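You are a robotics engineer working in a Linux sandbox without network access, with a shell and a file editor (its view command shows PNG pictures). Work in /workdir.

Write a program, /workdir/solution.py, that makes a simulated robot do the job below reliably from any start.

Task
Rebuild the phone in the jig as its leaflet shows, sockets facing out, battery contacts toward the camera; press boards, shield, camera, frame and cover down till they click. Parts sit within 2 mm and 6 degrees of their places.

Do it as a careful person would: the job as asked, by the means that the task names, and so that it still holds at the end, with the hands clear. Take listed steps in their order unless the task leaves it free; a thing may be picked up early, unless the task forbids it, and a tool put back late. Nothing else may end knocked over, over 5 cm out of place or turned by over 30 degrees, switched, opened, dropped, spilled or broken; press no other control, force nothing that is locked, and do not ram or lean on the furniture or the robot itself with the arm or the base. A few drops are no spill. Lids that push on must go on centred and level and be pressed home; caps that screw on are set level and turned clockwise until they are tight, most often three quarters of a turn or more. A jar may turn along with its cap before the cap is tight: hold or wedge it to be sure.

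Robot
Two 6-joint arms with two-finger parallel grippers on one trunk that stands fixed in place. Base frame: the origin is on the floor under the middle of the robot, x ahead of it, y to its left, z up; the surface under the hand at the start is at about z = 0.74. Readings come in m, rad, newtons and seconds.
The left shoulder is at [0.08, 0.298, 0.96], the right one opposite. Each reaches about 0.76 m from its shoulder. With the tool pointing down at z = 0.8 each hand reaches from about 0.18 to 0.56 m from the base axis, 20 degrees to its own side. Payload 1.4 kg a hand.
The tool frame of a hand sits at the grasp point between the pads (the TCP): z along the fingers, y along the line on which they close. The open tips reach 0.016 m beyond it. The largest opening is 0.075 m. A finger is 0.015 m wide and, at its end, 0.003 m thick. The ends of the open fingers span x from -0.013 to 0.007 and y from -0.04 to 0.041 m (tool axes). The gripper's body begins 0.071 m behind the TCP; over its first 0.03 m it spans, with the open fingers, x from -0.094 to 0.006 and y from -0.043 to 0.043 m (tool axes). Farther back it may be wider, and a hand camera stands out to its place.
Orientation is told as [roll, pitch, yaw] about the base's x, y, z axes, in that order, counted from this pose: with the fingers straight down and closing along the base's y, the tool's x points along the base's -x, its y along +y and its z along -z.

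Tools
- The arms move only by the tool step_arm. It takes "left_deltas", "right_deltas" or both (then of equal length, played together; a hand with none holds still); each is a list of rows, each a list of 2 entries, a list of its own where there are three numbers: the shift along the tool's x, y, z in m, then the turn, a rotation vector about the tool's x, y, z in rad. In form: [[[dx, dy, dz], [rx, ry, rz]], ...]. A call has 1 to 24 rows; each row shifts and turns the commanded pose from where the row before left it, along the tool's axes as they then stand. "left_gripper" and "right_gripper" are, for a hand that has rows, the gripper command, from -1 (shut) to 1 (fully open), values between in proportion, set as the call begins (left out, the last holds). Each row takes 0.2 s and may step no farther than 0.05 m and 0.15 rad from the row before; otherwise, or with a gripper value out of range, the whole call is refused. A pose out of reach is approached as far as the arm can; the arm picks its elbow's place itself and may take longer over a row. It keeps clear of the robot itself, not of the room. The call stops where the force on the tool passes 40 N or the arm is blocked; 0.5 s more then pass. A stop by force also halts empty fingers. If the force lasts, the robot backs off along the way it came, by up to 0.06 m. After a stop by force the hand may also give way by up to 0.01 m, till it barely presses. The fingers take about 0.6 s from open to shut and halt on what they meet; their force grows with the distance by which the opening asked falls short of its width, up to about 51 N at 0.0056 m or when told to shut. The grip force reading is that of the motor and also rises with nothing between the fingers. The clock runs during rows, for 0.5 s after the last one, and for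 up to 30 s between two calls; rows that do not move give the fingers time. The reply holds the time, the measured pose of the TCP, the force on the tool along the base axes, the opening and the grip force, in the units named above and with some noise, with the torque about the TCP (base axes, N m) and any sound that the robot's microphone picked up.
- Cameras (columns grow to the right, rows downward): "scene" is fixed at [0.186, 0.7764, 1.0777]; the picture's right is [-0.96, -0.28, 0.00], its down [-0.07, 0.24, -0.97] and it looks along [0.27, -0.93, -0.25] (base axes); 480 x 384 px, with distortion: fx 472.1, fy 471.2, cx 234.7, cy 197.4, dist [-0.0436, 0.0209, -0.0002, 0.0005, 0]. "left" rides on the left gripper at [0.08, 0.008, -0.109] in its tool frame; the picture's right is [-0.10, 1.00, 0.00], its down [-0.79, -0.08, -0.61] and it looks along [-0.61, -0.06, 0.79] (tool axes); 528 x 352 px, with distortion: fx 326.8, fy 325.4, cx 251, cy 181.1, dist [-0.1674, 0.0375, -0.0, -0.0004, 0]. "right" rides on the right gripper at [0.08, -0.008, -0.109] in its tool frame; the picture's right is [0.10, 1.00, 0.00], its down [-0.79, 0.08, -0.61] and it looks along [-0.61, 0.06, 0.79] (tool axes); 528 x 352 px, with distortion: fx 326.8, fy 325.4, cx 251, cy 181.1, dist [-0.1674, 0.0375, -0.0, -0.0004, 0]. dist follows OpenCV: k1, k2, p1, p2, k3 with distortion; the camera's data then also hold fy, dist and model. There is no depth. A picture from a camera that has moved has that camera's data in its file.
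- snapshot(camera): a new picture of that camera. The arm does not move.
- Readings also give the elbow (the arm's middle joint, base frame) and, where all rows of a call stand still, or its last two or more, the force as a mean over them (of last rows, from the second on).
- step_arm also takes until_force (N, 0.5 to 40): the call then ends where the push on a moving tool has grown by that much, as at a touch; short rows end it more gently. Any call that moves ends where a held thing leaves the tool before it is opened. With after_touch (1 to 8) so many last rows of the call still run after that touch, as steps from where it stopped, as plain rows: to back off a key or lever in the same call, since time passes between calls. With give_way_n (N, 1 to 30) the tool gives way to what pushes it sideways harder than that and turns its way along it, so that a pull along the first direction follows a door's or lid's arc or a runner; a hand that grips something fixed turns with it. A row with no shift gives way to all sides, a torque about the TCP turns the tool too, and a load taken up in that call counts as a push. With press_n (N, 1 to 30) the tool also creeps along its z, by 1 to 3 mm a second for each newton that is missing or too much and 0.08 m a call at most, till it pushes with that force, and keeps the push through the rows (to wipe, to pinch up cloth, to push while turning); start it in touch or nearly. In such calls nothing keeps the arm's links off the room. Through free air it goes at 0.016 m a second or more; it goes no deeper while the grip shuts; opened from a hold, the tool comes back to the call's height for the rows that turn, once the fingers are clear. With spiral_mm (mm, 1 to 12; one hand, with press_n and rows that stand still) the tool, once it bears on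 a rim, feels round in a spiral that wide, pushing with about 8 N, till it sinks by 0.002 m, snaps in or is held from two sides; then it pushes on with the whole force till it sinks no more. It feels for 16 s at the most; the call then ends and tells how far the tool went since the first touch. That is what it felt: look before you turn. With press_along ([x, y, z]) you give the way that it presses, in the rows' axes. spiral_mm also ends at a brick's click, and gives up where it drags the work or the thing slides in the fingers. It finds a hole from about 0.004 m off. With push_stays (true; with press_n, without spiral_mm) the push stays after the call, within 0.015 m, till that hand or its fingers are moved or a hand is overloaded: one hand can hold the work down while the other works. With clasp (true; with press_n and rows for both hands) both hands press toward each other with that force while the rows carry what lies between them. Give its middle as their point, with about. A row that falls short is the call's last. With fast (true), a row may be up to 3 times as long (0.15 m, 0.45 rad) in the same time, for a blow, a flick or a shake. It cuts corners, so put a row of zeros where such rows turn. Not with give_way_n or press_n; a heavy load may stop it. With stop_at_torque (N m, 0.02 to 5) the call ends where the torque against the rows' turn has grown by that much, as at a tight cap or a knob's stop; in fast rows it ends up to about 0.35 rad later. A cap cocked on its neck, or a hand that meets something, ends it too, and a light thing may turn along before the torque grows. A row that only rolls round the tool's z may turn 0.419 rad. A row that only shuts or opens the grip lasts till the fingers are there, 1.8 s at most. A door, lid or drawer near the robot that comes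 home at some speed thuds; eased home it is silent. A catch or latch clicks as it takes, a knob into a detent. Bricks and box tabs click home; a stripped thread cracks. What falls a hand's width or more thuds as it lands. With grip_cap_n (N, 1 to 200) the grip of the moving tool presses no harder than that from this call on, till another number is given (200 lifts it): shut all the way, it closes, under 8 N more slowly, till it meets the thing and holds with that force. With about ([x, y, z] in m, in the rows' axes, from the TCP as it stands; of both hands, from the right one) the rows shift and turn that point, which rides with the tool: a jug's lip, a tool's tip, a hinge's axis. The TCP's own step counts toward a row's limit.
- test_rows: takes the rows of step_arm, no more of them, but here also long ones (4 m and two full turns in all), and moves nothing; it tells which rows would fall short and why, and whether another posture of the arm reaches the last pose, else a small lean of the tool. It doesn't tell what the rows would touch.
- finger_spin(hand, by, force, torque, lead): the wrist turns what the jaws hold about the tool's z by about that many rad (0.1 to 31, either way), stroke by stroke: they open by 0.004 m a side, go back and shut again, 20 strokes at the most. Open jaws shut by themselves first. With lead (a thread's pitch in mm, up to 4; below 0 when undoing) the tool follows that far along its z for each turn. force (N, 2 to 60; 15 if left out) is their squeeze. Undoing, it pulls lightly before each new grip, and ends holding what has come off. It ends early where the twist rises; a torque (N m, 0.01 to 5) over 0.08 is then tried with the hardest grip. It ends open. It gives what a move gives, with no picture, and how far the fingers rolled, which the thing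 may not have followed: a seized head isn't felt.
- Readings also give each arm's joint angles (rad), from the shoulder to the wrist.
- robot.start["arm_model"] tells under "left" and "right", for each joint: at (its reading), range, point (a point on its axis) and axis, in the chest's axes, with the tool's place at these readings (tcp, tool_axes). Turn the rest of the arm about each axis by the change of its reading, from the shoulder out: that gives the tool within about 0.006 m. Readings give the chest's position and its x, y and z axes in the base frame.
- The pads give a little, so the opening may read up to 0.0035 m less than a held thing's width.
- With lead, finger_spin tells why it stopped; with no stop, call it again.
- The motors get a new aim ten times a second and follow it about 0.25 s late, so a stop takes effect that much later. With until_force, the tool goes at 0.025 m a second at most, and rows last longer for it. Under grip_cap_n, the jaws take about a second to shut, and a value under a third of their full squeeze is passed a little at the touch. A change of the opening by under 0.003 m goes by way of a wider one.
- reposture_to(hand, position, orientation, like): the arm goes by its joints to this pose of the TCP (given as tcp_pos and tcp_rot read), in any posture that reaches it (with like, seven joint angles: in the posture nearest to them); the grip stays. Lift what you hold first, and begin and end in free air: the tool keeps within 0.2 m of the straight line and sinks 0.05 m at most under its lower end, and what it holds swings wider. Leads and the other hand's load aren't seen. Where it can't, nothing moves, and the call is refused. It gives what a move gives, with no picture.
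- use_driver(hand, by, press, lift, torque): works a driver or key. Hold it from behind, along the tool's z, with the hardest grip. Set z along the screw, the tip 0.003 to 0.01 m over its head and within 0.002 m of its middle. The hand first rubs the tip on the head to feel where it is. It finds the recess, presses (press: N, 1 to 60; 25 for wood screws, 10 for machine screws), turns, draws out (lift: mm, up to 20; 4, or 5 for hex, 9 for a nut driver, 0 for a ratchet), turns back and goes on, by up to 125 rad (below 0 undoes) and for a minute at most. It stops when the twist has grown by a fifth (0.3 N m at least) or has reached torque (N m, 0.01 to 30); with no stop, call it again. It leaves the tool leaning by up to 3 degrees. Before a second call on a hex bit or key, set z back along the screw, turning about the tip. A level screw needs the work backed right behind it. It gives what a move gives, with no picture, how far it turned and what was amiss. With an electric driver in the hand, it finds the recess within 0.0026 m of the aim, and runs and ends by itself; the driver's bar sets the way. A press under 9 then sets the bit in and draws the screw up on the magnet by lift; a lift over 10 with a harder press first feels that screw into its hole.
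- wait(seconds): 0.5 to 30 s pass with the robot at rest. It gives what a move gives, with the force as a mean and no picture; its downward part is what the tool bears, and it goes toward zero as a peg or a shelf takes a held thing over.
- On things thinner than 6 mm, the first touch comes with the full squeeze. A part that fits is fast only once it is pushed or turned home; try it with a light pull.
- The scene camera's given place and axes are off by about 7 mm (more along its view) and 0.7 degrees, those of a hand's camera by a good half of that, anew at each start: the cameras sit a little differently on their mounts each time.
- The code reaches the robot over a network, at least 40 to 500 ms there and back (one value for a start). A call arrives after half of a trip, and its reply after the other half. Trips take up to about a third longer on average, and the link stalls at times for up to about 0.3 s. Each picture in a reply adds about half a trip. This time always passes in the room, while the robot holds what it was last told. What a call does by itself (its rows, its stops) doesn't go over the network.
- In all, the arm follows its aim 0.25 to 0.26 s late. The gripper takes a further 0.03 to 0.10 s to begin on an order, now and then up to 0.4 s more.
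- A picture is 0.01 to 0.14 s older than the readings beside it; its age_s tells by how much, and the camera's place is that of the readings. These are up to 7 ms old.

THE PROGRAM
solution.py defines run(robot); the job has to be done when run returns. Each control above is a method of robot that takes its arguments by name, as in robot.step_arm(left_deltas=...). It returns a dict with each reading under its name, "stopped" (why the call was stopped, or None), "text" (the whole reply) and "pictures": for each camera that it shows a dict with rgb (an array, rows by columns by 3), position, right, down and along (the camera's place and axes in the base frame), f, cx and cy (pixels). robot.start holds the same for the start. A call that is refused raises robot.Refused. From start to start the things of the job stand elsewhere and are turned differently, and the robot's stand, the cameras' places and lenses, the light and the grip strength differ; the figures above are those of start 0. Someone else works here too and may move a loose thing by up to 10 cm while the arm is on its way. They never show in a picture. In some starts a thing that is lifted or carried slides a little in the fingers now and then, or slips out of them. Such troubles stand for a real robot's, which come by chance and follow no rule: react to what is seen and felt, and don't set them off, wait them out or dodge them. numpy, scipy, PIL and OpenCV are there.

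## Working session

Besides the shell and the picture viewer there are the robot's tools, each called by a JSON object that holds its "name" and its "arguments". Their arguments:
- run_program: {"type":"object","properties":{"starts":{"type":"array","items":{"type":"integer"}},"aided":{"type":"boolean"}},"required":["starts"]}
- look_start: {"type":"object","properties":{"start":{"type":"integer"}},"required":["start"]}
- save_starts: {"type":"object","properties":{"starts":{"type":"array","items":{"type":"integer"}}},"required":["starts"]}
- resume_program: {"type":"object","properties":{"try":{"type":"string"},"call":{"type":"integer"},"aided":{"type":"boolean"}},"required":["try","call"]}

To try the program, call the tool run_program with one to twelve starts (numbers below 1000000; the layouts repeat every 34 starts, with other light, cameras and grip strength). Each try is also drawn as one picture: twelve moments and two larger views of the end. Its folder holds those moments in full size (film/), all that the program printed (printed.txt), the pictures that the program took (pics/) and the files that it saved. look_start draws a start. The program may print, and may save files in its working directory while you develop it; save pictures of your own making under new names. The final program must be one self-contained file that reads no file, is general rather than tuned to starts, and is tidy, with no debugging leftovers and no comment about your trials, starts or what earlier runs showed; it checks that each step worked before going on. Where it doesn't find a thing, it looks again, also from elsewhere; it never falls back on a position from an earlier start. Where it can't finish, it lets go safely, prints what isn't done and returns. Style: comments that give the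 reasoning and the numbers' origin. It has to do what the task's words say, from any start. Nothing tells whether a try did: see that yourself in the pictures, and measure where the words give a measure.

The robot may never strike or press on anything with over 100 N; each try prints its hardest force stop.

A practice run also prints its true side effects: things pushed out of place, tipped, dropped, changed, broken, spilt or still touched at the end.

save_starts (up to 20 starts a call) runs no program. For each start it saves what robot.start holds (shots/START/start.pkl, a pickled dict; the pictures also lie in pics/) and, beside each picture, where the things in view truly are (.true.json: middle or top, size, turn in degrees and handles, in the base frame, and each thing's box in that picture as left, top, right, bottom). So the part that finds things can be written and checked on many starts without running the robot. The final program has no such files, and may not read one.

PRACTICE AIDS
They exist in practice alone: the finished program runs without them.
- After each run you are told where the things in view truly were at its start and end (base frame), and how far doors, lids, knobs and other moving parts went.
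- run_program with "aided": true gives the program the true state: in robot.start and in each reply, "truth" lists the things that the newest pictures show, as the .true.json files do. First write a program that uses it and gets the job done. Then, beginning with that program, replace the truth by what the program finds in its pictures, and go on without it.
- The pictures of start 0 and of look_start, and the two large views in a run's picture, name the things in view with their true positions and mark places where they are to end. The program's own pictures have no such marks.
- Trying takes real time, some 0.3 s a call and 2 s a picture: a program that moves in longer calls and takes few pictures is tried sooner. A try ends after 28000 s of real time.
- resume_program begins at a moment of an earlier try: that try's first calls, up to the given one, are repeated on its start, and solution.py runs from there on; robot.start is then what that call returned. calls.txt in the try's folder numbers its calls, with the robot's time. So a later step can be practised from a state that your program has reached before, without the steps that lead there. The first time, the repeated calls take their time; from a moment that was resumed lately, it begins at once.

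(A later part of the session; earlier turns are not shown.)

```bash
cd /workdir; cat src/a_geometry.py src/b_shapes.py
```

```text
"""Rebuilds the phone in the jig, in the order of its leaflet.

logic board - shield - buzzer, camera, earphone socket - port board, speaker - frame - battery - cover

The arms' readings are off by centimetres, while the pockets leave about a millimetre. So the hand's
camera guides every step: the known shapes of the jig, the boards, the parts and the fingers are
laid over its pictures, and what that shows of the readings' error is carried from picture to picture.
Each part is taken, steered into its pocket, pressed till its click is heard if it has catches, and
then measured from two sides. One that is not in its place is nudged, taken again or looked for.

Lengths are in mm, forces in N. Sizes and colours were measured in pictures of the things.
"""

import copy
import itertools
import re

import cv2
import numpy as np
from scipy.linalg import block_diag
from scipy.ndimage import gaussian_filter1d
from scipy.spatial import ConvexHull
from scipy.spatial.transform import Rotation


# ---------------------------------------------------------------------------------------------
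# Poses are 4 x 4 matrices in mm. A twist is a small shift (mm) followed by a turn (rad), and a
# spread is the covariance of such a twist.

DEGREES = np.repeat([1, 180 / np.pi], 3)        # shows a twist in mm and degrees


def turn(vector):
    return cv2.Rodrigues(np.array(vector, float))[0]


def pose(position=(0, 0, 0), axes=None, yaw=0.0):
    matrix = np.eye(4)
    matrix[:3, :3] = turn([0, 0, np.radians(yaw)]) if axes is None else axes
    matrix[:3, 3] = position
    return matrix


def inverse(matrix):
    return np.linalg.inv(matrix)


def apply(matrix, points):
    return np.asarray(points, float) @ matrix[:3, :3].T + matrix[:3, 3]


def from_twist(twist):
    return pose(twist[:3], turn(twist[3:]))


def to_twist(matrix):
    return np.r_[matrix[:3, 3], Rotation.from_matrix(matrix[:3, :3]).as_rotvec()]


def twist_between(start, end):
    """The shift and the turn from one pose to another, both along the room's axes."""
    return to_twist(pose(end[:3, 3] - start[:3, 3], end[:3, :3] @ start[:3, :3].T))


def moved(start, twist):
    return pose(start[:3, 3] + twist[:3], turn(twist[3:]) @ start[:3, :3])


def raised(start, height):
    return pose([0, 0, height]) @ start


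def adjoint(matrix):
    """Carries a twist from the axes of a pose into those that the pose is given in."""
    axes = matrix[:3, :3]
    return np.block([[axes, np.cross(matrix[:3, 3], axes, axisb=0, axisc=0)], [np.zeros((3, 3)), axes]])


def spread(shift, degrees):
    """A spread from standard deviations along and about the three axes."""
    return np.diag(np.r_[np.broadcast_to(shift, 3), np.radians(np.broadcast_to(degrees, 3))] ** 2)


def root(covariance):
    values, vectors = np.linalg.eigh(covariance)
    return vectors * np.sqrt(np.maximum(values, 0))


def yaw_of(matrix):
    return np.degrees(np.arctan2(matrix[1, 0], matrix[0, 0]))


def lean_of(matrix):
    return np.degrees(np.arccos(np.clip(matrix[2, 2], -1, 1)))


# ---------------------------------------------------------------------------------------------
# Shapes. Each thing is a few convex solids. Its origin is the middle of its underside, and its
# y runs toward the camera end of the phone. Sizes (mm) and colours (RGB) are measured from
# pictures of the hand cameras, to about 0.2 mm. A fourth colour entry of 1 marks a shiny face.

class Solid:
    """A convex body, from rings of corners that are listed upward: the planes that bound it, its edges and its colours."""

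    def __init__(self, rings, top, side=None):
        rings = np.asarray(rings, float)
        self.corners, self.count, self.level = rings.reshape(-1, 3), rings.shape[1], rings[-1, 0, 2]
        planes = ConvexHull(self.corners).equations
        self.planes = planes[np.unique(planes.round(4), axis=0, return_index=True)[1]]
        self.edges = np.concatenate([*np.stack([rings, np.roll(rings, -1, 1)], 2)[::-1], *np.stack([rings[:-1], rings[1:]], 2)])
        self.top = np.r_[top, 0][:4].astype(float)
        self.side = self.top * [0.7, 0.7, 0.7, 1] if side is None else np.r_[side, 0][:4].astype(float)
        if self.level - rings[0, 0, 2] < 0.1:
            self.edges = self.edges[:self.count]

    def placed(self, at):
        twin = copy.copy(self)
        twin.corners, twin.edges, twin.planes = apply(at, self.corners), apply(at, self.edges), self.planes @ inverse(at)
        twin.level = self.level + at[2, 3]
        return twin


def span(half_x, half_y, x=0.0, y=0.0):
    return x - half_x, x + half_x, y - half_y, y + half_y


def outline(limits, radius, steps):
    """The corners of a rectangle (left, right, near, far), themselves rounded in so many steps."""
    left, right, near, far = limits
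    radius = min(radius, (right - left) / 2 - 0.01, (far - near) / 2 - 0.01)
    centres = [(right - radius, far - radius), (left + radius, far - radius),
               (left + radius, near + radius), (right - radius, near + radius)]
    angles = np.linspace(0, np.pi / 2, steps + 1)
    return np.array([(x + radius * np.cos(angle), y + radius * np.sin(angle))
                     for quarter, (x, y) in enumerate(centres) for angle in angles + quarter * np.pi / 2])


def ring(corners, height):
    return np.c_[corners, np.full(len(corners), height)]


def prism(corners, low, high, top, side=None):
    return Solid([ring(corners, low), ring(corners, max(high, low + 0.004))], top, side)


def block(limits, low, high, top, side=None, radius=0.0):
    return prism(outline(limits, radius, 0 if radius == 0 else 2 if radius < 2 else 4), low, high, top, side)


def disc(radius, low, high, top, side=None, x=0.0, y=0.0):
    return block(span(radius, radius, x, y), low, high, top, side, radius)


def patch(limits, height, colour, radius=0.0):
    """Print on a face."""
    return block(limits, height, height, colour, colour, radius)


def wall(limits, radius, profile, top, side):
    """A wall inside a rounded rectangle. Its profile lists, from the foot up, a height and how far inside its two faces are."""
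    def inset(width):
        return outline(np.add(limits, [width, -width, width, -width]), max(0, radius - width), 3 * (radius > 0))

    return [Solid([ring([*inset(outer)[[i - 1, i]], *inset(inner)[[i, i - 1]]], height) for height, outer, inner in profile], top, side)
            for i in range(len(inset(0)))]


MAT_COLOUR = (108, 138, 115)
SILVER, SILVER_SIDE = (134, 132, 118, 1), (66, 70, 62, 1)
CHIP, DARK = (42, 43, 42), (22, 22, 21)
PINK, PINK_SIDE = (205, 140, 144), (115, 76, 75)
BOTH = (-1, 1)


def jig_shape():
    blue, steel, steel_side = (50, 68, 92), (120, 122, 115, 1), (75, 84, 84)
    solids = [block(span(41.8, 79.8), -24, -16.9, blue, (32, 50, 70), 5.5), block(span(22, 48), -16.9, 0, blue, blue)]
    solids += [disc(3, -15.35, -15.35, (130, 132, 130), x=36.1 * i, y=74.1 * j) for i in BOTH for j in BOTH]
    for j in BOTH:
        solids += [block(span(32.1, 7.05, y=54.95 * j), -16.9, 0.7, (62, 63, 59), steel_side),
                   block(span(32.1, 1.65, y=60.35 * j), 0.7, 1.35, steel, steel_side)]
        solids += [block(span(1.65, 5.4, 30.45 * i, 53.3 * j), 0.7, 1.35, steel, steel_side) for i in BOTH]
    return solids


def chassis_shape():
    gold, bed, rib, rib_side = (160, 128, 70), (62, 62, 52), (43, 43, 39), (26, 26, 23)
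    pockets = [(span(6, 8.65, -17.5, 46.5), 0), (span(7.5, 7.5, 0, 46.2), 0), (span(7.1, 7.1, 17.2, 46.85), 7.1),
               (span(13.5, 7.85, -10.4, -48.05), 0), (span(10, 7.85, 14.05, -48.05), 0), (span(21, 24.05, -4.45, -15.6), 0)]
    bevelled = [(3.1, 0, 0.85), (3.6, 0, 0.85), (4.9, 0, 0.1)]
    return [block(span(27.4, 57.5), 0, 3.1, (39, 38, 35), rib_side, 6.6),
            *wall(span(27.4, 57.5), 6.6, [(3.1, 0, 1.3), (4.2, 0, 1.3), (5.1, 0.9, 1.3)], rib, rib_side),
            *(piece for limits, radius in pockets for piece in wall(limits, radius, bevelled, rib, rib_side)),
            block((-24.7, 24.7, 10.9, 35.6), 3.1, 5, bed, DARK), block((18.6, 24.7, -19.1, 10.9), 3.1, 5, bed, DARK),
            patch(span(20.15, 23.2, -4.45, -15.6), 3.11, (135, 137, 135)),
            patch(span(15.6, 12.6, -4.4, -15.1), 3.14, (160, 162, 160), 1.5),
            patch(span(1.9, 1.05, -17.5, 46.5), 3.14, gold), patch(span(2.45, 1.05, 0, 46.2), 3.14, gold),
            patch(span(4.9, 1.05, -10.4, -48.05), 3.14, gold), patch(span(3.5, 1.05, 14.05, -48.05), 3.14, gold)]


def white_board_shape():
    posts = [(2.8, 4.35, -56, -14), (3.3, 3.3, 40, -14), (5.8, 3.85, 22, -60), (6.35, 4.1, 34, 56),
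             (3.85, 3.8, -8, -14), (8.4, 3.8, -42, -60), (16.9, 7.1, -46, 54.4), (1.85, 5.9, -24.55, 29.2)]
    return [block(span(84.55, 84.55), 0, 5.6, (165, 165, 162), (100, 104, 95), 5.6),
            *(block(span(*post), 5.6, 13.5, PINK, PINK_SIDE) for post in posts)]


def grey_board_shape():
    return [block(span(84.65, 99.8), 0, 5.6, (105, 108, 112, 1), (70, 72, 75, 1), 5.6),
            block(span(15, 12.1, 0, -76), 5.6, 13.5, PINK, PINK_SIDE)]


def logic_shape():
    teal, teal_side, fence = (42, 78, 72), (34, 60, 54), (150, 150, 140, 1)
    return [block((-24.55, 24.55, 2.05, 27.1), 0, 0.75, teal, teal_side), block((18.45, 24.55, -27.1, 2.05), 0, 0.75, teal, teal_side),
            block(span(8, 7.1, 13, 14.85), 0.75, 3.1, SILVER, SILVER_SIDE),
            block(span(8.2, 6, -11.1, 14.85), 0.75, 2.4, fence, fence), patch(span(7.8, 5.6, -11.1, 14.85), 2.4, (38, 42, 42))]


def shield_shape():
    return [block(span(10.25, 8.3), 0, 2.65, (155, 155, 138, 1), SILVER_SIDE),
            *(patch(span(0.4, 0.4, 3.5 * i, -4.3), 2.65, CHIP) for i in range(-2, 3))]


def buzzer_shape():
    return [disc(5.35, 0, 4.45, (140, 112, 60, 1), (80, 65, 31, 1)), disc(3.65, 4.45, 4.45, CHIP, CHIP)]


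def earphone_shape():
    return [block(span(4.4, 6.9), 0, 4.7, (50, 82, 126), (34, 51, 75)), patch(span(3.45, 1.65, -0.45, -3.3), 4.7, (125, 105, 60, 1))]


def camera_shape():
    return [block(span(5.9, 5.9), 0, 5.15, SILVER, SILVER_SIDE), disc(4.35, 5.15, 7.1, (45, 45, 45), (28, 28, 28)),
            disc(2.35, 7.1, 7.1, (50, 58, 68))]


def speaker_shape():
    return [block(span(8.35, 6.05), 0, 4.65, (40, 41, 37), (33, 33, 29)),
            patch(span(7.35, 5.1), 4.67, (130, 130, 120, 1), 2.6), patch(span(5.55, 3.35), 4.7, (55, 57, 58), 1.9)]


def port_shape():
    return [block(span(12.05, 6.3), 0, 0.95, (44, 96, 47), (40, 76, 40)),
            block(span(4.4, 3.55, 0.5, -3.15), 0.95, 3.95, SILVER, SILVER_SIDE),
            block(span(4.4, 2.85, 0.4, 3.3), 0.95, 3.8, CHIP, DARK), block(span(1.8, 1.8, -8.6), 0.95, 2.35, (120, 100, 50))]


def frame_shape():
    white = (165, 171, 162)         # top and sides alike: the steps between them show in few lights
    left, right, near, far = -25.3, 16.15, -39.3, 8.25      # the battery's window
    deck = outline(span(27.6, 57.75), 6.7, 3)
    pieces = [np.vstack([deck[deck[:, 1] > 0], [(-27.6, far), (27.6, far)]]),
              np.vstack([deck[deck[:, 1] < 0], [(27.6, near), (-27.6, near)]]),
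              outline((-27.6, left, near, far), 0, 0), outline((right, 27.6, near, far), 0, 0)]
    screws = [(-21.5, 49.55), (-21.5, 13.9), (21.4, 29.75), (21.4, 13.9), (20.35, -42.5), (-0.05, -53.35)]
    return [*wall(span(29.7, 59.8), 8.85, [(0, 0, 1.6), (3.45, 0, 1.6)], white, white),
            *wall(span(27.6, 57.75), 6.7, [(3.45, 0, 1.2), (6.75, 0, 1.2)], white, white),
            *(prism(piece, 6.75, 7.7, white, white) for piece in pieces),
            patch(span(6.6, 6, 0, 46.1), 7.7, (70, 55, 58, 1)),
            *(patch(span(0.95, 0.95, x, y), 7.7, (65, 68, 62)) for x, y in screws)]


def battery_shape():
    yellow = (125, 128, 40)
    return [block(span(19.7, 22.8), 0, 6.05, (42, 42, 38), (30, 33, 30), 0.85),
            patch((-18.75, 18.75, -22.3, -17.3), 6.05, yellow), patch((-11.6, 11.6, -2.1, 6.1), 6.05, yellow),
            patch((-17.15, -5.9, 19, 22.7), 6.05, (135, 110, 60))]      # the contacts, at the end of +y


def cover_shape():
    red = (140, 45, 45)
    return [block(span(29.25, 59.35), 0, 4.85, red, red, 8.55),
            patch(span(5.35, 5.35, 0.05, 46.4), 4.85, (40, 36, 36, 1), 4), disc(1.9, 4.85, 4.85, (190, 185, 165), x=11.15, y=46.5)]


def fingers_shape(gap):
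    """Both fingers along the tool's axes; their side toward the camera is flat, at x = 6.5."""
    grey = (52, 54, 53)
    # For each cross section: z, x of the back, how far the inner face recedes, thickness.
    sections = [(16, -5.8, 0, 2.8), (-10.6, -28, 0.6, 6.9), (-45, -61.8, 3.5, 18.4), (-80, -90, 3.5, 23)]
    solids = []
    for side in BOTH:
        rings = [[(back, side * (gap / 2 + inner), z), (6.5, side * (gap / 2 + inner), z),
                  (6.5, side * (gap / 2 + inner + thick), z), (back, side * (gap / 2 + inner + 1), z)]
                 for z, back, inner, thick in sections]
        tip, shank, base = (Solid([upper, lower], grey, grey) for lower, upper in zip(rings, rings[1:]))
        shank.edges, base.edges = shank.edges[8:], base.edges[:0]       # the base only hides things
        solids += [tip, shank, base]
    return solids


class Thing:
    """A shape, its pose and the spread of that. The pose of what a hand carries is in its camera's axes."""

    def __init__(self, name, solids):
        self.name = name
        self.pose, self.spread, self.carried = None, np.zeros((6, 6)), False
        self.reshape(solids)

    def reshape(self, solids):
        self.solids = solids
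        self.edges = np.concatenate([solid.edges for solid in solids])
        self.corners = np.concatenate([solid.corners for solid in solids])
        self.height = self.corners[:, 2].max()
```

```bash
cd /workdir; cat src/c_vision.py; cat devh.py; cat mk.sh sh.sh ed.py
```

```text
# ---------------------------------------------------------------------------------------------
# Seeing. The readings are off by more than the parts may be, so every pose that matters comes
# from laying the shapes' edges over those of a picture.

class Picture:
    """A picture, addressed in the pixels of an ideal pinhole camera centred on its axis."""

    def __init__(self, data):
        self.rgb = np.asarray(data["rgb"], np.float32)
        self.f = data["f"]
        self.scale = np.array([data["f"], data.get("fy", data["f"])])
        self.centre = np.array([data["cx"], data["cy"]])
        self.dist = data.get("dist", np.zeros(5))
        axes = np.array([data["right"], data["down"], data["along"]]).T
        self.pose = pose(1000 * np.array(data["position"]), Rotation.from_matrix(axes).as_matrix())

    def halved(self):
        small = copy.copy(self)
        small.rgb, small.f, small.scale, small.centre = cv2.pyrDown(self.rgb), self.f / 2, self.scale / 2, self.centre / 2
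        return small

    def project(self, points):
        return self.f * points[..., :2] / np.maximum(points[..., 2:], 1.0)

    def pixels(self, uv):
        k1, k2, p1, p2, k3 = self.dist
        x, y = uv[..., 0] / self.f, uv[..., 1] / self.f
        r2 = np.minimum(x * x + y * y, 2.0)         # the lens's polynomial folds back far outside the picture
        radial = 1 + r2 * (k1 + r2 * (k2 + r2 * k3))
        bent = np.stack([x * radial + 2 * p1 * x * y + p2 * (r2 + 2 * x * x),
                         y * radial + 2 * p2 * x * y + p1 * (r2 + 2 * y * y)], -1)
        return bent * self.scale + self.centre

    def inside(self, uv, margin=2):
        xy = self.pixels(uv)
        return ((xy >= margin) & (xy <= np.array(self.rgb.shape[1::-1]) - 1 - margin)).all(-1)

    def sample(self, uv):
        xy = self.pixels(uv).astype(np.float32)
        return cv2.remap(self.rgb, xy, None, cv2.INTER_CUBIC, borderMode=cv2.BORDER_REPLICATE)


def cast(rays, placed):
    """Depth, colour and owner of what each ray (x / z, y / z) meets first, of (thing, pose in the camera)."""
    shape = rays.shape[:-1]
    u, v = np.ascontiguousarray(rays.reshape(-1, 2).T)
    rays = np.array([u, v, np.ones(len(u))])
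    depth, owner = np.full(len(u), 1e6), np.full(len(u), -1)
    colour = np.tile(np.r_[MAT_COLOUR, 0.0], (len(u), 1))
    for index, (thing, at) in enumerate(placed):
        for solid in thing.solids:
            corners = apply(at, solid.corners)
            box = corners[:, :2] / np.maximum(corners[:, 2:], 1.0)
            low, high = box.min(0), box.max(0)
            near = np.flatnonzero((u >= low[0]) & (u <= high[0]) & (v >= low[1]) & (v <= high[1]))
            normals = solid.planes[:, :3] @ at[:3, :3].T
            outside = solid.planes[:, 3] - normals @ at[:3, 3]
            front = outside > 0
            if not len(near) or not front.any():
                continue
            # In terms of 1 / depth, a ray enters at the least value of the faces turned to the camera.
            nearness = (normals / -outside[:, None]) @ rays[:, near]
            face, enter = nearness[front].argmin(0), nearness[front].min(0)
            hit = (enter > nearness[~front].max(0)) & (enter * depth[near] > 1)
            depth[near[hit]], owner[near[hit]] = 1 / enter[hit], index
            upward = solid.planes[front, 2][face[hit]] > 0.4
            colour[near[hit]] = np.where(upward[:, None], solid.top, solid.side)
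    return depth.reshape(shape), colour.reshape(shape + (4,)), owner.reshape(shape)


class Edges:
    """Points on the visible edges of the first few placed things, and where the picture has each."""

    SPACING = 3.5       # px between the points of an edge
    STEP = 0.5          # px between the samples of a profile across it
    HALF = 6            # samples to either side that make up a profile; the lens blurs by about 1 px

    def __init__(self, picture, placed, count, reach):
        rows = np.vstack([self.strew(picture, *placed[index], index) for index in range(count)])
        rows = rows[picture.inside(picture.project(rows[:, :3]), 4)]
        uv, normal = picture.project(rows[:, :3]), rows[:, [4, 3]] * [1, -1]
        depth, colour, _ = cast(self.across(uv, normal, np.array([-0.05, 0.05])) / picture.f, placed)
        seen = (depth.min(1) > rows[:, 2] - 0.3) & (np.abs(colour[:, 0] - colour[:, 1]).max(1) > 12)
        self.points, self.uv, self.normal = rows[seen, :3], uv[seen], normal[seen]
        self.weight, self.owner = rows[seen, 5], rows[seen, 6].astype(int)
        self.place = self.worth = np.zeros((0, 3))
        if seen.any():
            self.find(picture, placed, reach, colour[seen, :, 3].max(1) > 0)

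    def strew(self, picture, thing, at, index):
        """Rows of: point in the camera, direction in the picture, weight, index."""
        ends = apply(at, thing.edges)
        ends = ends[ends[:, :, 2].min(1) > 10]
        line = np.diff(picture.project(ends), axis=1)[:, 0]
        length = np.linalg.norm(line, axis=1)
        count = np.where(length < 0.8, 0, np.maximum(1, np.round(length / self.SPACING))).astype(int)
        which = np.repeat(np.arange(len(ends)), count)
        share = (np.arange(len(which)) - np.repeat(np.cumsum(count) - count, count) + 0.5) / count[which]
        start, end = ends[which, 0], ends[which, 1]
        along = share * start[:, 2] / (share * start[:, 2] + (1 - share) * end[:, 2])
        return np.c_[start + along[:, None] * (end - start), line[which] / length[which, None],
                     np.minimum(1, length[which] / count[which] / self.SPACING), np.full(len(which), index)]

    @staticmethod
    def across(uv, normal, offsets):
        return uv[:, None] + offsets[:, None] * normal[:, None]

    def find(self, picture, placed, reach, shiny):
        """Sets the three best places of each point along its normal (px), and their worth (0 to 1)."""
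        step, half, extra = self.STEP, self.HALF, round(reach / self.STEP)
        offsets = np.arange(-half, half + 1) * step
        window = np.exp(-0.5 * (offsets / 2.0) ** 2)

        # The change of colour to be expected across the edge, neighbouring edges included.
        near = self.across(self.uv, self.normal, (np.arange(-half - 1, half + 1) + 0.5) * step)
        expected = np.diff(cast(near / picture.f, placed)[1][..., :3], axis=1)
        expected = gaussian_filter1d(expected, 0.9 / step, axis=1, mode="constant")
        size = np.sqrt((expected ** 2).sum(2) @ window)[:, None] + 1e-3

        # The change found in the picture, averaged along the edge against the grain.
        far = self.across(self.uv, self.normal, (np.arange(-half - extra - 1, half + extra + 1) + 0.5) * step)
        along = (self.normal[:, ::-1] * [-1, 1])[:, None]
        found = sum(picture.sample(far + side * along) for side in (-1.2, 0, 1.2)) / 3
        found = gaussian_filter1d(np.diff(found, axis=1), 0.5 / step, axis=1)
        found = np.lib.stride_tricks.sliding_window_view(found, len(window), axis=1)
        response = np.einsum("nsck,nkc->ns", found, window[:, None] * expected) / size
        energy = np.sqrt(np.einsum("nsck,nsck,k->ns", found, found, window))
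        gain = response / size

        # A shiny face may mirror anything, so a plain step of any colour counts as its edge too.
        bump = np.exp(-0.5 * (offsets / 0.9) ** 2)
        plain = np.linalg.norm(found[shiny] @ (bump * window / np.sqrt(window @ bump ** 2)), axis=2)
        odd = plain.max(1) > 1.4 * response[shiny].max(1)
        odd_rows = np.flatnonzero(shiny)[odd]
        response[odd_rows], gain[shiny] = plain[odd], 1
        self.weight[odd_rows] *= 0.5

        # A peak is worth more the more alike the profiles are, in form and, within what light does, in size.
        before, middle, after = response[:, :-2], response[:, 1:-1], response[:, 2:]
        likeness, gain = middle / (energy[:, 1:-1] + 1), gain[:, 1:-1]
        worth = (np.clip((likeness - 0.45) / 0.35, 0, 1) * np.clip((gain - 0.15) / 0.35, 0, 1)
                 * np.clip(4 / np.maximum(gain, 1e-3) - 0.5, 0.3, 1) * np.clip(middle / 10, 0, 1))
        worth *= (middle > before) & (middle >= after)
        place = step * (np.arange(1 - extra, extra) + 0.5 * (after - before) / np.maximum(2 * middle - after - before, 1e-6))
        best = np.argsort(-worth, axis=1)[:, :3]
        self.worth = np.take_along_axis(worth, best, 1) * self.weight[:, None]
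        self.place = np.where(self.worth > 0, np.take_along_axis(place, best, 1), 0)

    def slopes(self, picture, frame):
        """How far each point moves along its normal (px) for a twist of that frame."""
        depth = self.points[:, 2:]
        pull = picture.f * np.c_[self.normal / depth, -(self.normal * self.points[:, :2]).sum(1, keepdims=True) / depth ** 2]
        pull = pull @ frame[:3, :3]
        return np.c_[pull, np.cross(apply(inverse(frame), self.points), pull)]


def agreement(place, worth, shift, scale):
    """For points shifted so: the weight and the place of the peak that suits each best."""
    weights = worth / (1 + ((place - shift[:, None]) / scale) ** 2) ** 2
    best = weights.argmax(1), np.arange(len(place))
    return weights[best[::-1]], place[best[::-1]]


def refine(slopes, place, worth, centre, start, scales):
    """A robust fit of unknowns that are expected at centre, give or take 1. Gives them, their score, their precision."""
    unknowns = start
    for scale in scales:
        weights, places = agreement(place, worth, slopes @ unknowns, scale)
        weighted = slopes.T * (weights / scale ** 2)
        precision = weighted @ slopes + np.eye(len(start))
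        unknowns = np.linalg.solve(precision, weighted @ places + centre)
    score = agreement(place, worth, slopes @ unknowns, 1.5 * scales[-1])[0].sum() - 0.5 * np.sum((unknowns - centre) ** 2)
    return unknowns, score, precision


def explore(slopes, place, worth, centre):
    """The same where wrong edges may lie nearer than the right ones: refines the best of many random guesses."""
    guesses = centre + np.random.default_rng(0).standard_normal((1200, len(centre))) * np.linspace(0.3, 1.5, 1200)[:, None]
    some = slice(None, None, 1 + len(place) // 250)
    misses = place[some] - (guesses @ slopes[some].T)[..., None]
    scores = (worth[some] / (1 + misses ** 2 / 6) ** 2).max(2).sum(1) - 0.5 * ((guesses - centre) ** 2).sum(1)
    starts = [np.zeros(len(centre)), *guesses[np.argsort(-scores)[:10]]]
    return max((refine(slopes, place, worth, centre, start, (3, 2.2, 1.6, 1.2, 1, 0.8)) for start in starts), key=lambda fit: fit[1])[0]


class View:
    """The poses of a camera and of the traced things that explain a picture best. Other things only hide these."""

    def __init__(self, picture, camera, pivot, camera_spread, traced, others=(), guess=None):
        self.picture, self.traced, self.others = picture, list(traced), list(others)
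        self.first_camera, self.pivot, self.trusted = camera, pose(pivot), False
        self.first_poses = [thing.pose for thing in traced]
        # Six unknowns for the camera (about the pivot) and for each thing, in units of their spreads.
        self.roots = [root(camera_spread)] + [root(thing.spread) for thing in traced]
        self.unknowns = np.zeros((len(self.roots), 6)) if guess is None else guess
        self.update()
        for level, reach in ((picture.halved(), 11), (picture, 7), (picture, 3), (picture, 2.5)):
            self.fit(level, reach)

    def update(self):
        twists = [from_twist(factor @ unknowns) for factor, unknowns in zip(self.roots, self.unknowns)]
        self.camera = self.pivot @ twists[0] @ inverse(self.pivot) @ self.first_camera
        self.poses = [first @ twist for first, twist in zip(self.first_poses, twists[1:])]
        room = inverse(self.camera)
        poses = self.poses + [thing.pose for thing in self.others]
        self.placed = [(thing, at if thing.carried else room @ at) for thing, at in zip(self.traced + self.others, poses)]

    def fit(self, picture, reach):
        edges = Edges(picture, self.placed, len(self.traced), reach)
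        standing = ~np.array([thing.carried for thing in self.traced])[edges.owner]
        blocks = [-edges.slopes(picture, inverse(self.camera) @ self.pivot) * standing[:, None]]
        blocks += [edges.slopes(picture, at) * (edges.owner == index)[:, None]
                   for index, (_, at) in enumerate(self.placed[:len(self.traced)])]
        blocks = [block_slopes @ factor for block_slopes, factor in zip(blocks, self.roots)]

        # Whatever may be more than 1 px off is first sought by itself, the camera before the things.
        steps, shift = np.zeros_like(self.unknowns), np.zeros(len(edges.place))
        for index, slopes in enumerate(blocks if reach > 3 else []):
            rows = slopes.any(1)
            if rows.any() and np.sqrt((slopes[rows] ** 2).sum(1).mean()) > 1:
                steps[index] = explore(slopes[rows], edges.place[rows] - shift[rows, None], edges.worth[rows], -self.unknowns[index])
                shift += slopes @ steps[index]
        slopes = np.hstack(blocks)
        steps, _, precision = refine(slopes, edges.place, edges.worth, -self.unknowns.ravel(), steps.ravel(),
                                              (1.5, 1.2, 1, 0.8, 0.7, 0.7))
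        self.unknowns = self.unknowns + steps.reshape(-1, 6)
        factors = block_diag(*self.roots)
        self.covariance = factors @ np.linalg.solve(precision, factors.T)
        self.found = np.bincount(edges.owner, agreement(edges.place, edges.worth, slopes @ steps, 1.0)[0], len(self.traced))
        self.sought = np.bincount(edges.owner, edges.weight, len(self.traced))
        # A third of the edges finds a peak by chance, so a fit gains nothing by bringing more of them into view.
        self.merits = np.r_[0, self.found - 0.3 * self.sought] - 0.5 * np.sum(self.unknowns ** 2, axis=1)
        self.merit = self.merits.sum()
        self.update()

    def support(self, *things):
        """The share of those things' edges that the picture bears out."""
        which = [self.traced.index(thing) for thing in things]
        return self.found[which].sum() / (self.sought[which].sum() + 1)

    def gain(self, thing):
        """How much better a drawing of it all correlates with the picture for having that thing in it.

        An empty pocket may bear out a part's edges, but not its colours. A part in the phone gains
        0.04 to 0.6, one that is missing 0.02 at most. Silver before the white board gains nothing.
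        """
        picture = self.picture
        uv = picture.project(apply(self.placed[self.traced.index(thing)][1], thing.corners))
        size = np.ptp(uv, axis=0).max()
        step, margin = max(0.7, size / 50), 4 + 0.15 * size
        grid = np.stack(np.meshgrid(*(np.arange(low - margin, high + margin, step) for low, high in zip(uv.min(0), uv.max(0)))), -1)
        inside = picture.inside(grid)
        if not inside.any():
            return 0
< truncated lines 255-279 >
...s, self.poses):
            twin.pose = at
        twin = twins.pop(self.traced.index(thing))
        twin.pose, twin.spread = guess, guess_spread
        return best_view(self.picture, self.camera, self.pivot[:3, 3], spread(0, 0), [twin], twins, 0.5, restarts)


def best_view(picture, camera, pivot, camera_spread, traced, others=(), good=0.6, restarts=6):
    """Edges are sought within 22 px only, so where the first fit is poor it is begun anew elsewhere."""
    best = View(picture, camera, pivot, camera_spread, traced, others)
    random = np.random.default_rng(0)
    for _ in range(restarts):
        if best.support(*traced) > good:
            break
        guess = 1.3 * random.standard_normal(best.unknowns.shape)
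        best = max(best, View(picture, camera, pivot, camera_spread, traced, others, guess), key=lambda view: view.merit)
    return best


class Plan:
    """A picture redrawn as if from above, for a level plane; in it a thing of unknown place and turn can be sought."""

    def __init__(self, picture, camera, hiding, limits, height, cell):
        self.camera, self.height, self.cell = camera, height, cell
        self.corner = np.array([limits[0], limits[2]], float)
        x, y = np.meshgrid(np.arange(limits[0], limits[1], cell), np.arange(limits[2], limits[3], cell))
        points = apply(inverse(camera), np.stack([x, y, np.full(x.shape, height)], -1))
        uv = picture.project(points)
        self.seen = picture.inside(uv) & (points[..., 2] > 30) & (cast(uv / picture.f, hiding)[2] < 0)
        self.seen = cv2.erode(self.seen.astype(np.uint8), np.ones((3, 3))) > 0
        self.rgb = cv2.GaussianBlur(picture.sample(uv), (0, 0), 0.7)
        self.rgb[~self.seen] = np.median(self.rgb[self.seen], axis=0) if self.seen.any() else 0

    def paint(self, solids, at, slant, radius, ground):
        """The solids as this plan would show them round its middle cell, painted from the lowest up."""
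        size = 2 * radius + 1
        canvas = np.tile(np.float32(ground), (2 * size, 2 * size, 1))
        for solid in sorted(solids, key=lambda solid: solid.level):
            corners = apply(at, solid.corners)
            flat = (corners[:, :2] + (corners[:, 2:] - self.height) * slant) / self.cell + radius + 0.25
            flat = np.round(16 * flat).astype(np.int32)
            cv2.fillConvexPoly(canvas, cv2.convexHull(flat), solid.side[:3].tolist(), shift=3)
            cv2.fillConvexPoly(canvas, flat[-solid.count:], solid.top[:3].tolist(), shift=3)
        return cv2.GaussianBlur(cv2.resize(canvas, (size, size), interpolation=cv2.INTER_AREA), (0, 0), 0.7)

    def matches(self, solids, foot, yaws, tile, ground=MAT_COLOUR, count=4):
        """The likeliest poses of solids that stand at that height."""
        reach = max(np.linalg.norm(solid.corners[:, :2], axis=1).max() for solid in solids)
        radius, side = int(reach / self.cell) + 3, int(tile / self.cell)
        padded = cv2.copyMakeBorder(self.rgb, *[radius] * 4, cv2.BORDER_REPLICATE)
        found = []
        # A thing is seen at a slant that changes across the plan, so it is painted anew for each tile.
        for row, column in itertools.product(range(0, self.seen.shape[0], side), range(0, self.seen.shape[1], side)):
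            seen = self.seen[row:row + side, column:column + side]
            if seen.mean() < 0.05:
                continue
            area = padded[row:row + len(seen) + 2 * radius, column:column + seen.shape[1] + 2 * radius]
            middle = self.corner + self.cell * (np.array([column, row]) + side / 2)
            slant = (middle - self.camera[:2, 3]) / (self.camera[2, 3] - self.height)
            for yaw in yaws:
                template = self.paint(solids, pose([0, 0, foot], yaw=yaw), slant, radius, ground)
                _, score, _, cell = cv2.minMaxLoc(cv2.matchTemplate(area, template, cv2.TM_CCOEFF_NORMED))
                found.append((score, pose([*(self.corner + self.cell * (np.array(cell) + [column, row])), foot], yaw=yaw)))
        kept = []
        for _, at in sorted(found, key=lambda pair: -pair[0]):
            if len(kept) < count and all(np.linalg.norm(to_twist(inverse(other) @ at) * [1, 1, 1, 0, 0, reach]) > 0.4 * reach
                                         for other in kept):
                kept.append(at)
        return kept


"""development harness"""
import sys,time,pickle,os,traceback; sys.path.insert(0,'/workdir')
os.environ['OMP_NUM_THREADS']='1'
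import numpy as np, cv2
import prog as S
from prog import *
np.set_printoptions(precision=2,suppress=True,linewidth=200)
MAXTIME=2700; MAXFAIL=6; MAXSEARCH=2
SKIP=('stopped in','stops so far','t:','left_','right_','chest','left joints','right joints')
NAMES={'logic board':'teal logic board','shield':'silver shield cover','camera':'square camera module','buzzer':'round gold buzzer motor','earphone socket':'blue earphone socket','speaker':'black ringer speaker','port board':'green port board','frame':'white middle frame','battery':'slim black battery','cover':'red back cover'}
def tr(R,part):
    t=R.truth.get(NAMES[part.name]); c=R.truth.get('stripped grey chassis')
    if t and c:
        d=1000*(np.array(t['centre'])-c['centre']); print(f"   TRUTH[{t['n']}]",part.name,'xy',np.round([-d[1]-part.seat[0,3],d[0]-part.seat[1,3]],1),'yaw',t['yaw']-c['yaw'],'tilt',t['tilt'],t['foot_top_z'],'chassis',c['centre'],c['yaw'])
class Rob:
    def __init__(s,robot,start=None,n=0): s.robot=robot; s.start=start or robot.start; s.Refused=robot.Refused; s.n=n; s.truth={}; s.t=0; s.t0=time.time()
    def __getstate__(s): return {}
    def __getattr__(s,name):
        if name.startswith('__'): raise AttributeError(name)
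        def f(**kw):
            if time.time()-s.t0>MAXTIME: raise RuntimeError('out of real time')
            r=getattr(s.robot,name)(**kw); s.n+=1; s.t=r.get('t',s.t)
            for t in r.get('truth',[]) or []: s.truth[t['name']]=dict(t,n=s.n)
            if name=='snapshot':
                if 'heard' in r.get('text',''): print(f'   [{s.n}] snapshot',re.findall('heard.*',r['text']))
            else:
                ex=[l[:110] for l in r['text'].split('\n') if l.strip() and not l.startswith(SKIP)]
                if ex or r.get('stopped'): print(f'   [{s.n}] t={s.t}',r.get("stopped") or '',ex)
            return r
        return f
def gam(im,g=0.65): return (255*(np.clip(im,0,255)/255)**g).astype(np.uint8)[...,::-1].copy()
def zoom(view,centre=None,half=(70,50),scale=4,mode='pd'):
    P=view.picture
    if centre is None:
        f=[at for t,at in view.placed if t.name=='fingers'][0]; centre=apply(f,TIP+[0,0,3])
    elif isinstance(centre,str): centre=[at for t,at in view.placed if t.name.startswith(centre)][0][:3,3]
    c=P.project(np.array(centre,float)); hx,hy=half
    X,Y=np.meshgrid(np.arange(hx,-hx,-1/scale),np.arange(hy,-hy,-1/scale)); uv=np.stack([X,Y],-1)+c
    im=gam(P.sample(uv)); out=[]
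    if 'p' in mode: out.append(im.copy())
    if 'd' in mode:
        E=Edges(P,view.placed,len(view.traced),3); d=im.copy()
        w,pl=agreement(E.place,E.worth,np.zeros(len(E.place)),1.0) if len(E.place) else ([],[])
        for u,ww,wt in zip(E.uv,w,E.weight):
            a=(np.array(half)-(u-c))*scale
            cv2.circle(d,tuple((a*16).astype(int)),18,(0,255,0) if ww>0.2*wt else (0,0,255),-1,cv2.LINE_AA,4)
        out.append(d)
    if 'r' in mode: out.append(gam(cv2.GaussianBlur(cast(uv/P.f,view.placed)[1][...,:3].astype(np.float32),(0,0),0.5*scale)))
    return np.hstack(out)
def tw(T): return (to_twist(T)*DEGREES).round(1)
def instrument(R):
    os.makedirs('z',exist_ok=True)
    look0=S.Bench.look; sight0=S.Bench.sight; cr0=S.Arm.creep
    def look(self,arm,site,*a,**k):
        cam,sp=arm.camera(site,1); t0=time.process_time(); v=look0(self,arm,site,*a,**k); t0=time.process_time()-t0
        d=twist_between(cam@inverse(arm.mount),v.camera@inverse(arm.mount))*DEGREES
        print(f' look[{R.n}] {arm.side[0]} {t0:.1f}s q{v.support(*[t for t in v.traced if not t.carried]):.2f} d',d.round(1),' '.join(f'{t.name[:3]}{v.support(t):.2f}' for t,n in zip(v.traced,v.sought) if n>3))
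        w=copy.copy(v); w.picture=copy.copy(v.picture); w.picture.rgb=v.picture.rgb.astype(np.uint8)
        pickle.dump(w,open(f'z/{R.n:03d}.pkl','wb'))
        return v
    def sight(self,arm,site,*a,**k):
        ok=sight0(self,arm,site,*a,**k); print(f' sight[{R.n}]',arm.side,site.base.name,ok,(site.base.pose[:3,3].round(),round(float(yaw_of(site.base.pose)),1)) if ok else ''); return ok
    def creep(self,tool,frame,*a,**k):
        tr=[]; mv=self.move
        m=lambda: -to_twist(inverse(frame)@tool@inverse(self.tool)@frame)
        tr.append(m())
        def move(*aa,**kk): mv(*aa,**kk); tr.append(m())
        self.move=move
        try: cr0(self,tool,frame,*a,**k)
        finally: del self.move
        print(f'  creep[{R.n}]',' '.join('(%.1f %.1f %.1f)'%tuple(x[:3]) for x in tr),'rot',(57.3*m()[3:]).round(1))
    lift0=S.Arm.lift; relax0=S.Arm.relax
    def traced(f,tag):
        def g(self):
            tr=[]; had='move' in self.__dict__; mv=self.move; t0=apply(self.tool,TIP); F0=self.force[2]
            def move(*aa,**kk): mv(*aa,**kk); tr.append('(%.1f %.1f %.1f|%.1f)'%(*(apply(self.tool,TIP)-t0),self.force[2]))
            self.move=move
            try: f(self)
            finally:
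                if had: self.move=mv
                else: del self.move
            if tr: print(f'  {tag}[{R.n}] F{F0}',' '.join(tr))
        return g
    S.Arm.lift=traced(lift0,'lift'); S.Arm.relax=traced(relax0,'relax')
    S.Arm.creep=creep; S.Bench.look=look; S.Bench.sight=sight
    steer0=Job.steer
    def steer(J,arm,p,goal,*a,**k):
        tr=[]; mv=arm.move
        m=lambda: '(%.1f %.1f %.1f|%.1f %.1f %.1f)'%(*(-J.miss(p,np.eye(4))[:3]),*(arm.force@J.chassis.pose[:3,:3]))
        tr.append(m())
        def move(*aa,**kk): mv(*aa,**kk); tr.append(m())
        arm.move=move
        try: steer0(J,arm,p,goal,*a,**k)
        finally:
            del arm.move
            print(f'  steer[{R.n}]',' '.join(tr))
    Job.steer=steer
    weigh0=Bench.weigh
    def weigh(b,p,*a):
        r=weigh0(b,p,*a); print('  weigh %.1f'%r[0],tw(inverse(p.seat)@r[1])); return r
    Bench.weigh=weigh
    def wrap(name,after=None,before=None,cls=Job):
        f=getattr(cls,name)
        def g(self,*a,**k):
            if before: before(self,*a,**k)
            r=f(self,*a,**k)
            if after: after(self,*a,**k)
            return r
        setattr(cls,name,g)
    def st(tag):
        def f(J,arm,*a):
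            p=arm.held
            ex=f'{np.round(a[0],1)} {a[1]}' if tag=='.push' else ''
            if p: print(f'{tag}[{R.n}]',ex,'edge',(-J.miss(p,np.eye(4))).round(1),'F',arm.force,'tips',J.tips_on(p).round(1),round(arm.gap,1))
            elif tag=='.push': print(f'.push[{R.n}]',ex,arm.force)
        return f
    wrap('look_in',st('.look')); wrap('push',st('.push')); wrap('hover',st('hover')); wrap('rub_in',st('rubbed')); wrap('hook_on',st('hooked'))
    wrap('pick',lambda J,g: print(f'picked[{R.n}] tip',(J.tips_on(g.part)-[*g.tip[:2],0]).round(1),'rot',tw(inverse(g.part.pose)@g.arm.fingers.pose@inverse(g.hand))[3:],round(g.arm.gap,1)),
         lambda J,g: print(f'pick[{R.n}]',g.part.name,g.arm.side,g.heading,round(180-lean_of(g.hand))))
    wrap('inspect',lambda J,arm,p: (print(f'INSPECT[{R.n}]',p.name,tw(J.offset(p)),'sd',(np.sqrt(np.diag(p.spread))*DEGREES).round(1),J.clicked(p),J.popped),tr(R,p),tr(R,J.buzzer) if p.name!='buzzer' and J.buzzer in J.bench.built else 0))
    wrap('tamp',lambda J,arm,p,u: print(f'TAMPED[{R.n}]'),lambda J,arm,p,u: (print(f'TAMP[{R.n}]'),tr(R,u)))
    wrap('insert',None,lambda J,p: checkpoint(R,J,f'{R.n}'))
    wrap('install',None,lambda J,p: (print('=====',p.name),checkpoint(R,J,f'{R.n}')))
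    fails=[0]
    def cnt(J,p):
        fails[0]+=1
        if fails[0]>MAXFAIL: raise RuntimeError('too many recoveries')
    wrap('recover',None,cnt)
    wrap('recover',None,lambda J,p: (print(f'RECOVER[{R.n}]',J.grasp and J.grasp.arm.gap),tr(R,p)))
    unw0=Arm.unwind
    def unwind(a):
        if np.hypot(*a.force[:2])>10:
            F0=a.force; t0=apply(a.tool,TIP); tau=a.linkage.forward(a.joints)[1].T@np.r_[a.force,a.moment]/1000; unw0(a); print(f'UNWIND[{R.n}]',F0,'tau',tau,'->',a.force,'moved',(apply(a.tool,TIP)-t0).round(1))
    Arm.unwind=unwind
    gain0=View.gain
    def gain(v,t):
        g=gain0(v,t); print(f' gain {t.name[:4]} {g:.2f}'); return g
    View.gain=gain
    wrap('nudge',None,lambda J,p: print(f'NUDGE[{R.n}]'))
    wrap('touch',None,lambda J,p,*a: print(f'TOUCH[{R.n}]',p.name))
    wrap('set_down',None,lambda J,*a: print(f'SETDOWN[{R.n}]'))
    def cnt2(b,p):
        cnt2.n=getattr(cnt2,'n',0)+1
        if cnt2.n>MAXSEARCH: raise RuntimeError('too many searches')
    wrap('search',None,cnt2,Bench)
    wrap('search',lambda b,p,*a: (print(f'FOUND[{R.n}]',tw(p.pose)),tr(R,p)),lambda b,p,*a: print(f'SEARCH[{R.n}]'),Bench)
def loadview(f):
    v=pickle.load(open(f,'rb')); v.picture.rgb=v.picture.rgb.astype(np.float32); return v
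def checkpoint(R,obj,tag):
    pickle.dump((R.n,R.start,obj),open(f'ck_{tag}.pkl','wb')); print(f'.ck {tag} t={R.t} real={time.time()-R.t0:.0f}')
def restore(robot,f):
    n,start,J=pickle.load(open(f,'rb')); R=Rob(robot,start,n)
    for a in J.bench.arms: a.robot=R; a.linkage.range[2,0]=0.3; a.__dict__.setdefault('eased',False); a.__dict__.setdefault('pushing',False)
    J.__dict__.setdefault('unseen',0)
    Q={q.name:q for q in make_parts()}
    for p in J.bench.parts:
        q=Q[p.name]
        p.__dict__.setdefault('alike',q.alike); p.__dict__.setdefault('mistaken',[]); p.__dict__.setdefault('former',None); p.__dict__.setdefault('misses',0); p.seat,p.rim,p.round,p.tips=q.seat,q.rim,q.round,q.tips
    return R,J
def main(robot,ck=None,which=range(10)):
    if ck: R,J=restore(robot,ck); instrument(R)
    else: R=Rob(robot); instrument(R); J=Job(R)
    try:
        if not ck: J.bench.survey()
        for _ in range(20):
            m=[J.bench.parts[i] for i in which if J.bench.parts[i] not in J.bench.built]
            if m: J.install(m[0])
        if len(which)==10: J.withdraw()
    except Exception: traceback.print_exc(file=sys.stdout)
    print('POPPED',J.popped,'missing',[p.name for p in J.missing()])
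    print(f'END calls {R.n} real {time.time()-R.t0:.0f}'); print('\n'*3000)
#!/bin/sh
cd /workdir; ./build.sh; python3 -c "import devh" && printf "import sys; sys.path.insert(0,'/workdir')\nimport devh\ndef run(robot): devh.main(robot,$1)\n" > solution.py; date
#!/bin/sh
grep -v '^$\|^ look\|^  creep\|^  steer\|^  lift\|^  relax\|^  weigh\|^\.\|^ sight\|^ gain\|stops so far: [0-9]*.\]$' /workdir/runs/$1*/printed.txt -h | cut -c1-170
def sub(f,a,b,n=1):
    s=open(f).read(); assert s.count(a)>=1,(f,a)
    if n==1: assert s.count(a)==1,(f,a,s.count(a))
    open(f,'w').write(s.replace(a,b))
A='src/a_geometry.py';B='src/b_shapes.py'; C='src/c_vision.py'; D='src/d_arm.py'; E='src/e_bench.py'; F='src/f_job.py'
```

```bash
cd /workdir; cat g2.py; cat g1.py; ls runs | tail -50 | tr '\n' ' '; python3 g2.py shield | tail -60
```

```text
import sys,glob,re
from devh import *
name=sys.argv[1]
for d in sorted(glob.glob('runs/0[345]*')):
    fs=sorted(glob.glob(d+'/z/*.pkl'),key=lambda f:int(f.split('/')[-1][:-4]))
    try: L=open(d+'/printed.txt').read().split('\n')
    except: continue
    cur=None; looks=[]
    for l in L:
        m=re.match(r'pick\[(\d+)\] (.*) (left|right) (-?\d+) (\d+)',l)
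        if m: cur=m.groups(); looks=[]; continue
        m=re.match(r' look\[(\d+)\]',l)
        if m: looks.append(int(m.group(1)))
        if cur and (l.startswith('picked') or 'no good hold' in l or 'left the tool' in l or l.startswith('RECOVER')):
            if cur[1].startswith(name) and len(looks)>=3:
                out=[]
                for n in looks[-2:]:
                    try:
                        v=loadview(f'{d}/z/{n:03d}.pkl'); P={t.name:(t,at) for t,at in v.placed}
                        F,fa=P['fingers']; gap=2*np.abs(F.solids[0].corners[:,1]).min(); t,at=P[cur[1]]
                        out.append('%4.1f (%4.1f %4.1f %4.1f) %.2f'%(gap,*apply(inverse(at)@fa,TIP),v.support(t)))
                    except Exception as e: out.append('?')
                print(d[5:],cur[0],cur[2][0],cur[4],' | '.join(out),'OK' if l.startswith('picked') else 'FAIL '+l.strip()[:30])
            cur=None
import sys,glob
from devh import *
run=sys.argv[1]; a,b=int(sys.argv[2]),int(sys.argv[3]); name=sys.argv[4]
for f in sorted(glob.glob(f'runs/{run}/z/*.pkl'),key=lambda f:int(f.split('/')[-1][:-4])):
    n=int(f.split('/')[-1][:-4])
    if not a<=n<=b: continue
    v=loadview(f); P={t.name:(t,at) for t,at in v.placed}
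    F,fa=P['fingers']; gap=2*np.abs(F.solids[0].corners[:,1]).min()
    k=[k for k in P if k.startswith(name)]
    if not k: print(n,'gap',round(gap,1)); continue
    t,at=P[k[0]]
    print(n,'gap',round(gap,1),'tips',apply(inverse(at)@fa,TIP).round(2),'part in room',tw(v.camera@at),'sup',round(v.support(t),2),'carried',t.carried, 'fing',tw(fa))
034_start35 035_start34 036_start34 037_start34 038_start47 039_start3 040_start36 041_start40 042_start3 043_start38 043_start55 044_start38 045_start38 046_start38 047_start38 048_start38 049_start38 050_start38 051_start38 052_start38 053_start55 054_start55 055_start49 055_start64 056_start64 057_start78 057_start79 057_start80 057_start82 057_start84 057_start85 058_start55 058_start79 058_start80 058_start85 059_start55 059_start80 059_start85 060_start100 060_start101 060_start102 060_start103 060_start104 060_start105 060_start106 060_start108 060_start109 060_start110 060_start111 060_start123 034_start35 34 l 30 28.1 (-0.1 -0.2  0.6) 0.79 | 19.8 ( 0.0 -0.8  1.1) 0.74 OK
038_start47 41 r 45 27.8 ( 0.6  0.7  0.8) 0.67 | 19.8 ( 0.1 -0.5  0.7) 0.54 OK
039_start3 41 l 50 27.8 (-1.0  1.1  0.9) 0.54 | 19.3 ( 0.2  0.3  0.8) 0.29 OK
040_start36 311 l 25 28.8 (-0.0 -0.5  0.4) 0.57 | 19.6 (-0.4  2.2  1.0) 0.42 OK
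043_start38 38 r 45 28.4 (-0.0  0.1  1.1) 0.53 | 19.5 ( 0.2 -2.0  1.5) 0.48 OK
043_start55 79 l 45 27.8 (-0.5 -0.7  1.5) 0.70 | 19.7 ( 0.0 -1.5  1.4) 0.72 OK
052_start38 38 r 45 28.4 (-0.0 -1.0  1.3) 0.49 | 19.8 (-0.2 -1.1  1.2) 0.47 OK
055_start49 39 l 30 28.3 (-1.0 -0.7  1.3) 0.68 | 19.8 (-0.2 -0.6  1.1) 0.67 OK
055_start64 44 l 30 28.1 (-0.3 -0.2  1.3) 0.65 | 19.8 (-0.1 -0.5  1.6) 0.70 OK
055_start64 77 l 30 24.2 (-0.4  0.7  1.6) 0.50 | 19.3 (-0.5  0.6  1.3) 0.45 OK
055_start64 285 l 30 24.6 (-0.4 -1.1  1.4) 0.51 | 19.8 (-0.4  1.5  2.4) 0.73 FAIL no good hold of the shield
055_start64 319 l 30 24.6 (-0.6 -0.0  1.6) 0.58 | 19.8 ( 0.8  1.5  2.0) 0.65 OK
055_start64 472 l 30 24.6 ( 0.3  1.2  2.0) 0.46 | 17.7 (-0.0  1.4  2.2) 0.38 FAIL no good hold of the shield
055_start64 498 l 30 24.6 (-0.3 -1.3  1.2) 0.58 | 19.8 (-0.3  1.4  2.2) 0.70 FAIL no good hold of the shield
055_start64 525 l 30 23.7 (-0.4  0.0  2.0) 0.59 | 19.8 (-0.3  1.7  1.9) 0.74 OK
055_start64 557 l 30 27.8 ( 0.7 -0.1  1.2) 0.49 | 19.6 ( 0.5  0.2  1.2) 0.57 OK
055_start64 679 l 30 24.2 ( 0.3  0.7  1.7) 0.75 | 19.6 (-0.1  0.5  0.9) 0.65 OK
057_start78 43 l 25 28.7 (-0.7  0.3  1.4) 0.72 | 19.8 (-0.1 -1.4 -0.2) 0.78 FAIL no good hold of the shield
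057_start78 61 l 25 27.8 (-0.1  0.1  1.7) 0.69 | 17.8 (-0.6  1.0  1.6) 0.13 FAIL no good hold of the shield
057_start78 90 l 25 28.3 ( 1.1  1.2  1.6) 0.24 | 28.3 ( 1.1  1.3  1.6) 0.23 FAIL RECOVER[109] 28.29999999999999
057_start79 45 l 50 28.2 ( 0.1 -0.4  1.6) 0.59 | 19.8 ( 0.3 -0.6  1.6) 0.72 OK
057_start80 56 r 40 28.2 ( 1.2  0.8  1.7) 0.64 | 19.5 ( 0.2 -2.4  1.3) 0.46 OK
057_start82 54 l 45 28.8 ( 1.3 -0.6  1.7) 0.48 | 19.5 ( 0.1 -0.4  1.1) 0.33 OK
057_start82 101 l 45 28.5 (-0.1 -0.1  1.9) 0.44 | 19.8 (-0.0 -0.1  1.5) 0.32 OK
057_start84 52 l 35 28.5 ( 1.5  0.3  1.9) 0.73 | 17.8 ( 0.9 -4.2  2.4) 0.39 FAIL no good hold of the shield
057_start84 96 l 35 28.5 (-0.1 -0.4 10.2) 0.15 | 28.5 (-0.0 -0.3 10.2) 0.16 FAIL RECOVER[103] 28.5
057_start85 39 l 25 28.6 (-0.3 -0.4  1.5) 0.68 | 17.5 ( 0.9 -0.9  1.5) 0.25 FAIL no good hold of the shield
057_start85 70 l 25 28.6 (-0.3  1.2  1.7) 0.52 | 17.5 (-0.4  0.8  1.6) 0.43 FAIL RECOVER[85] 28.6
057_start85 101 l 25 23.9 ( 0.6  0.1  1.6) 0.33 | 16.9 ( 0.0  0.2  0.2) 0.52 FAIL RECOVER[121] 23.90000000000000
```

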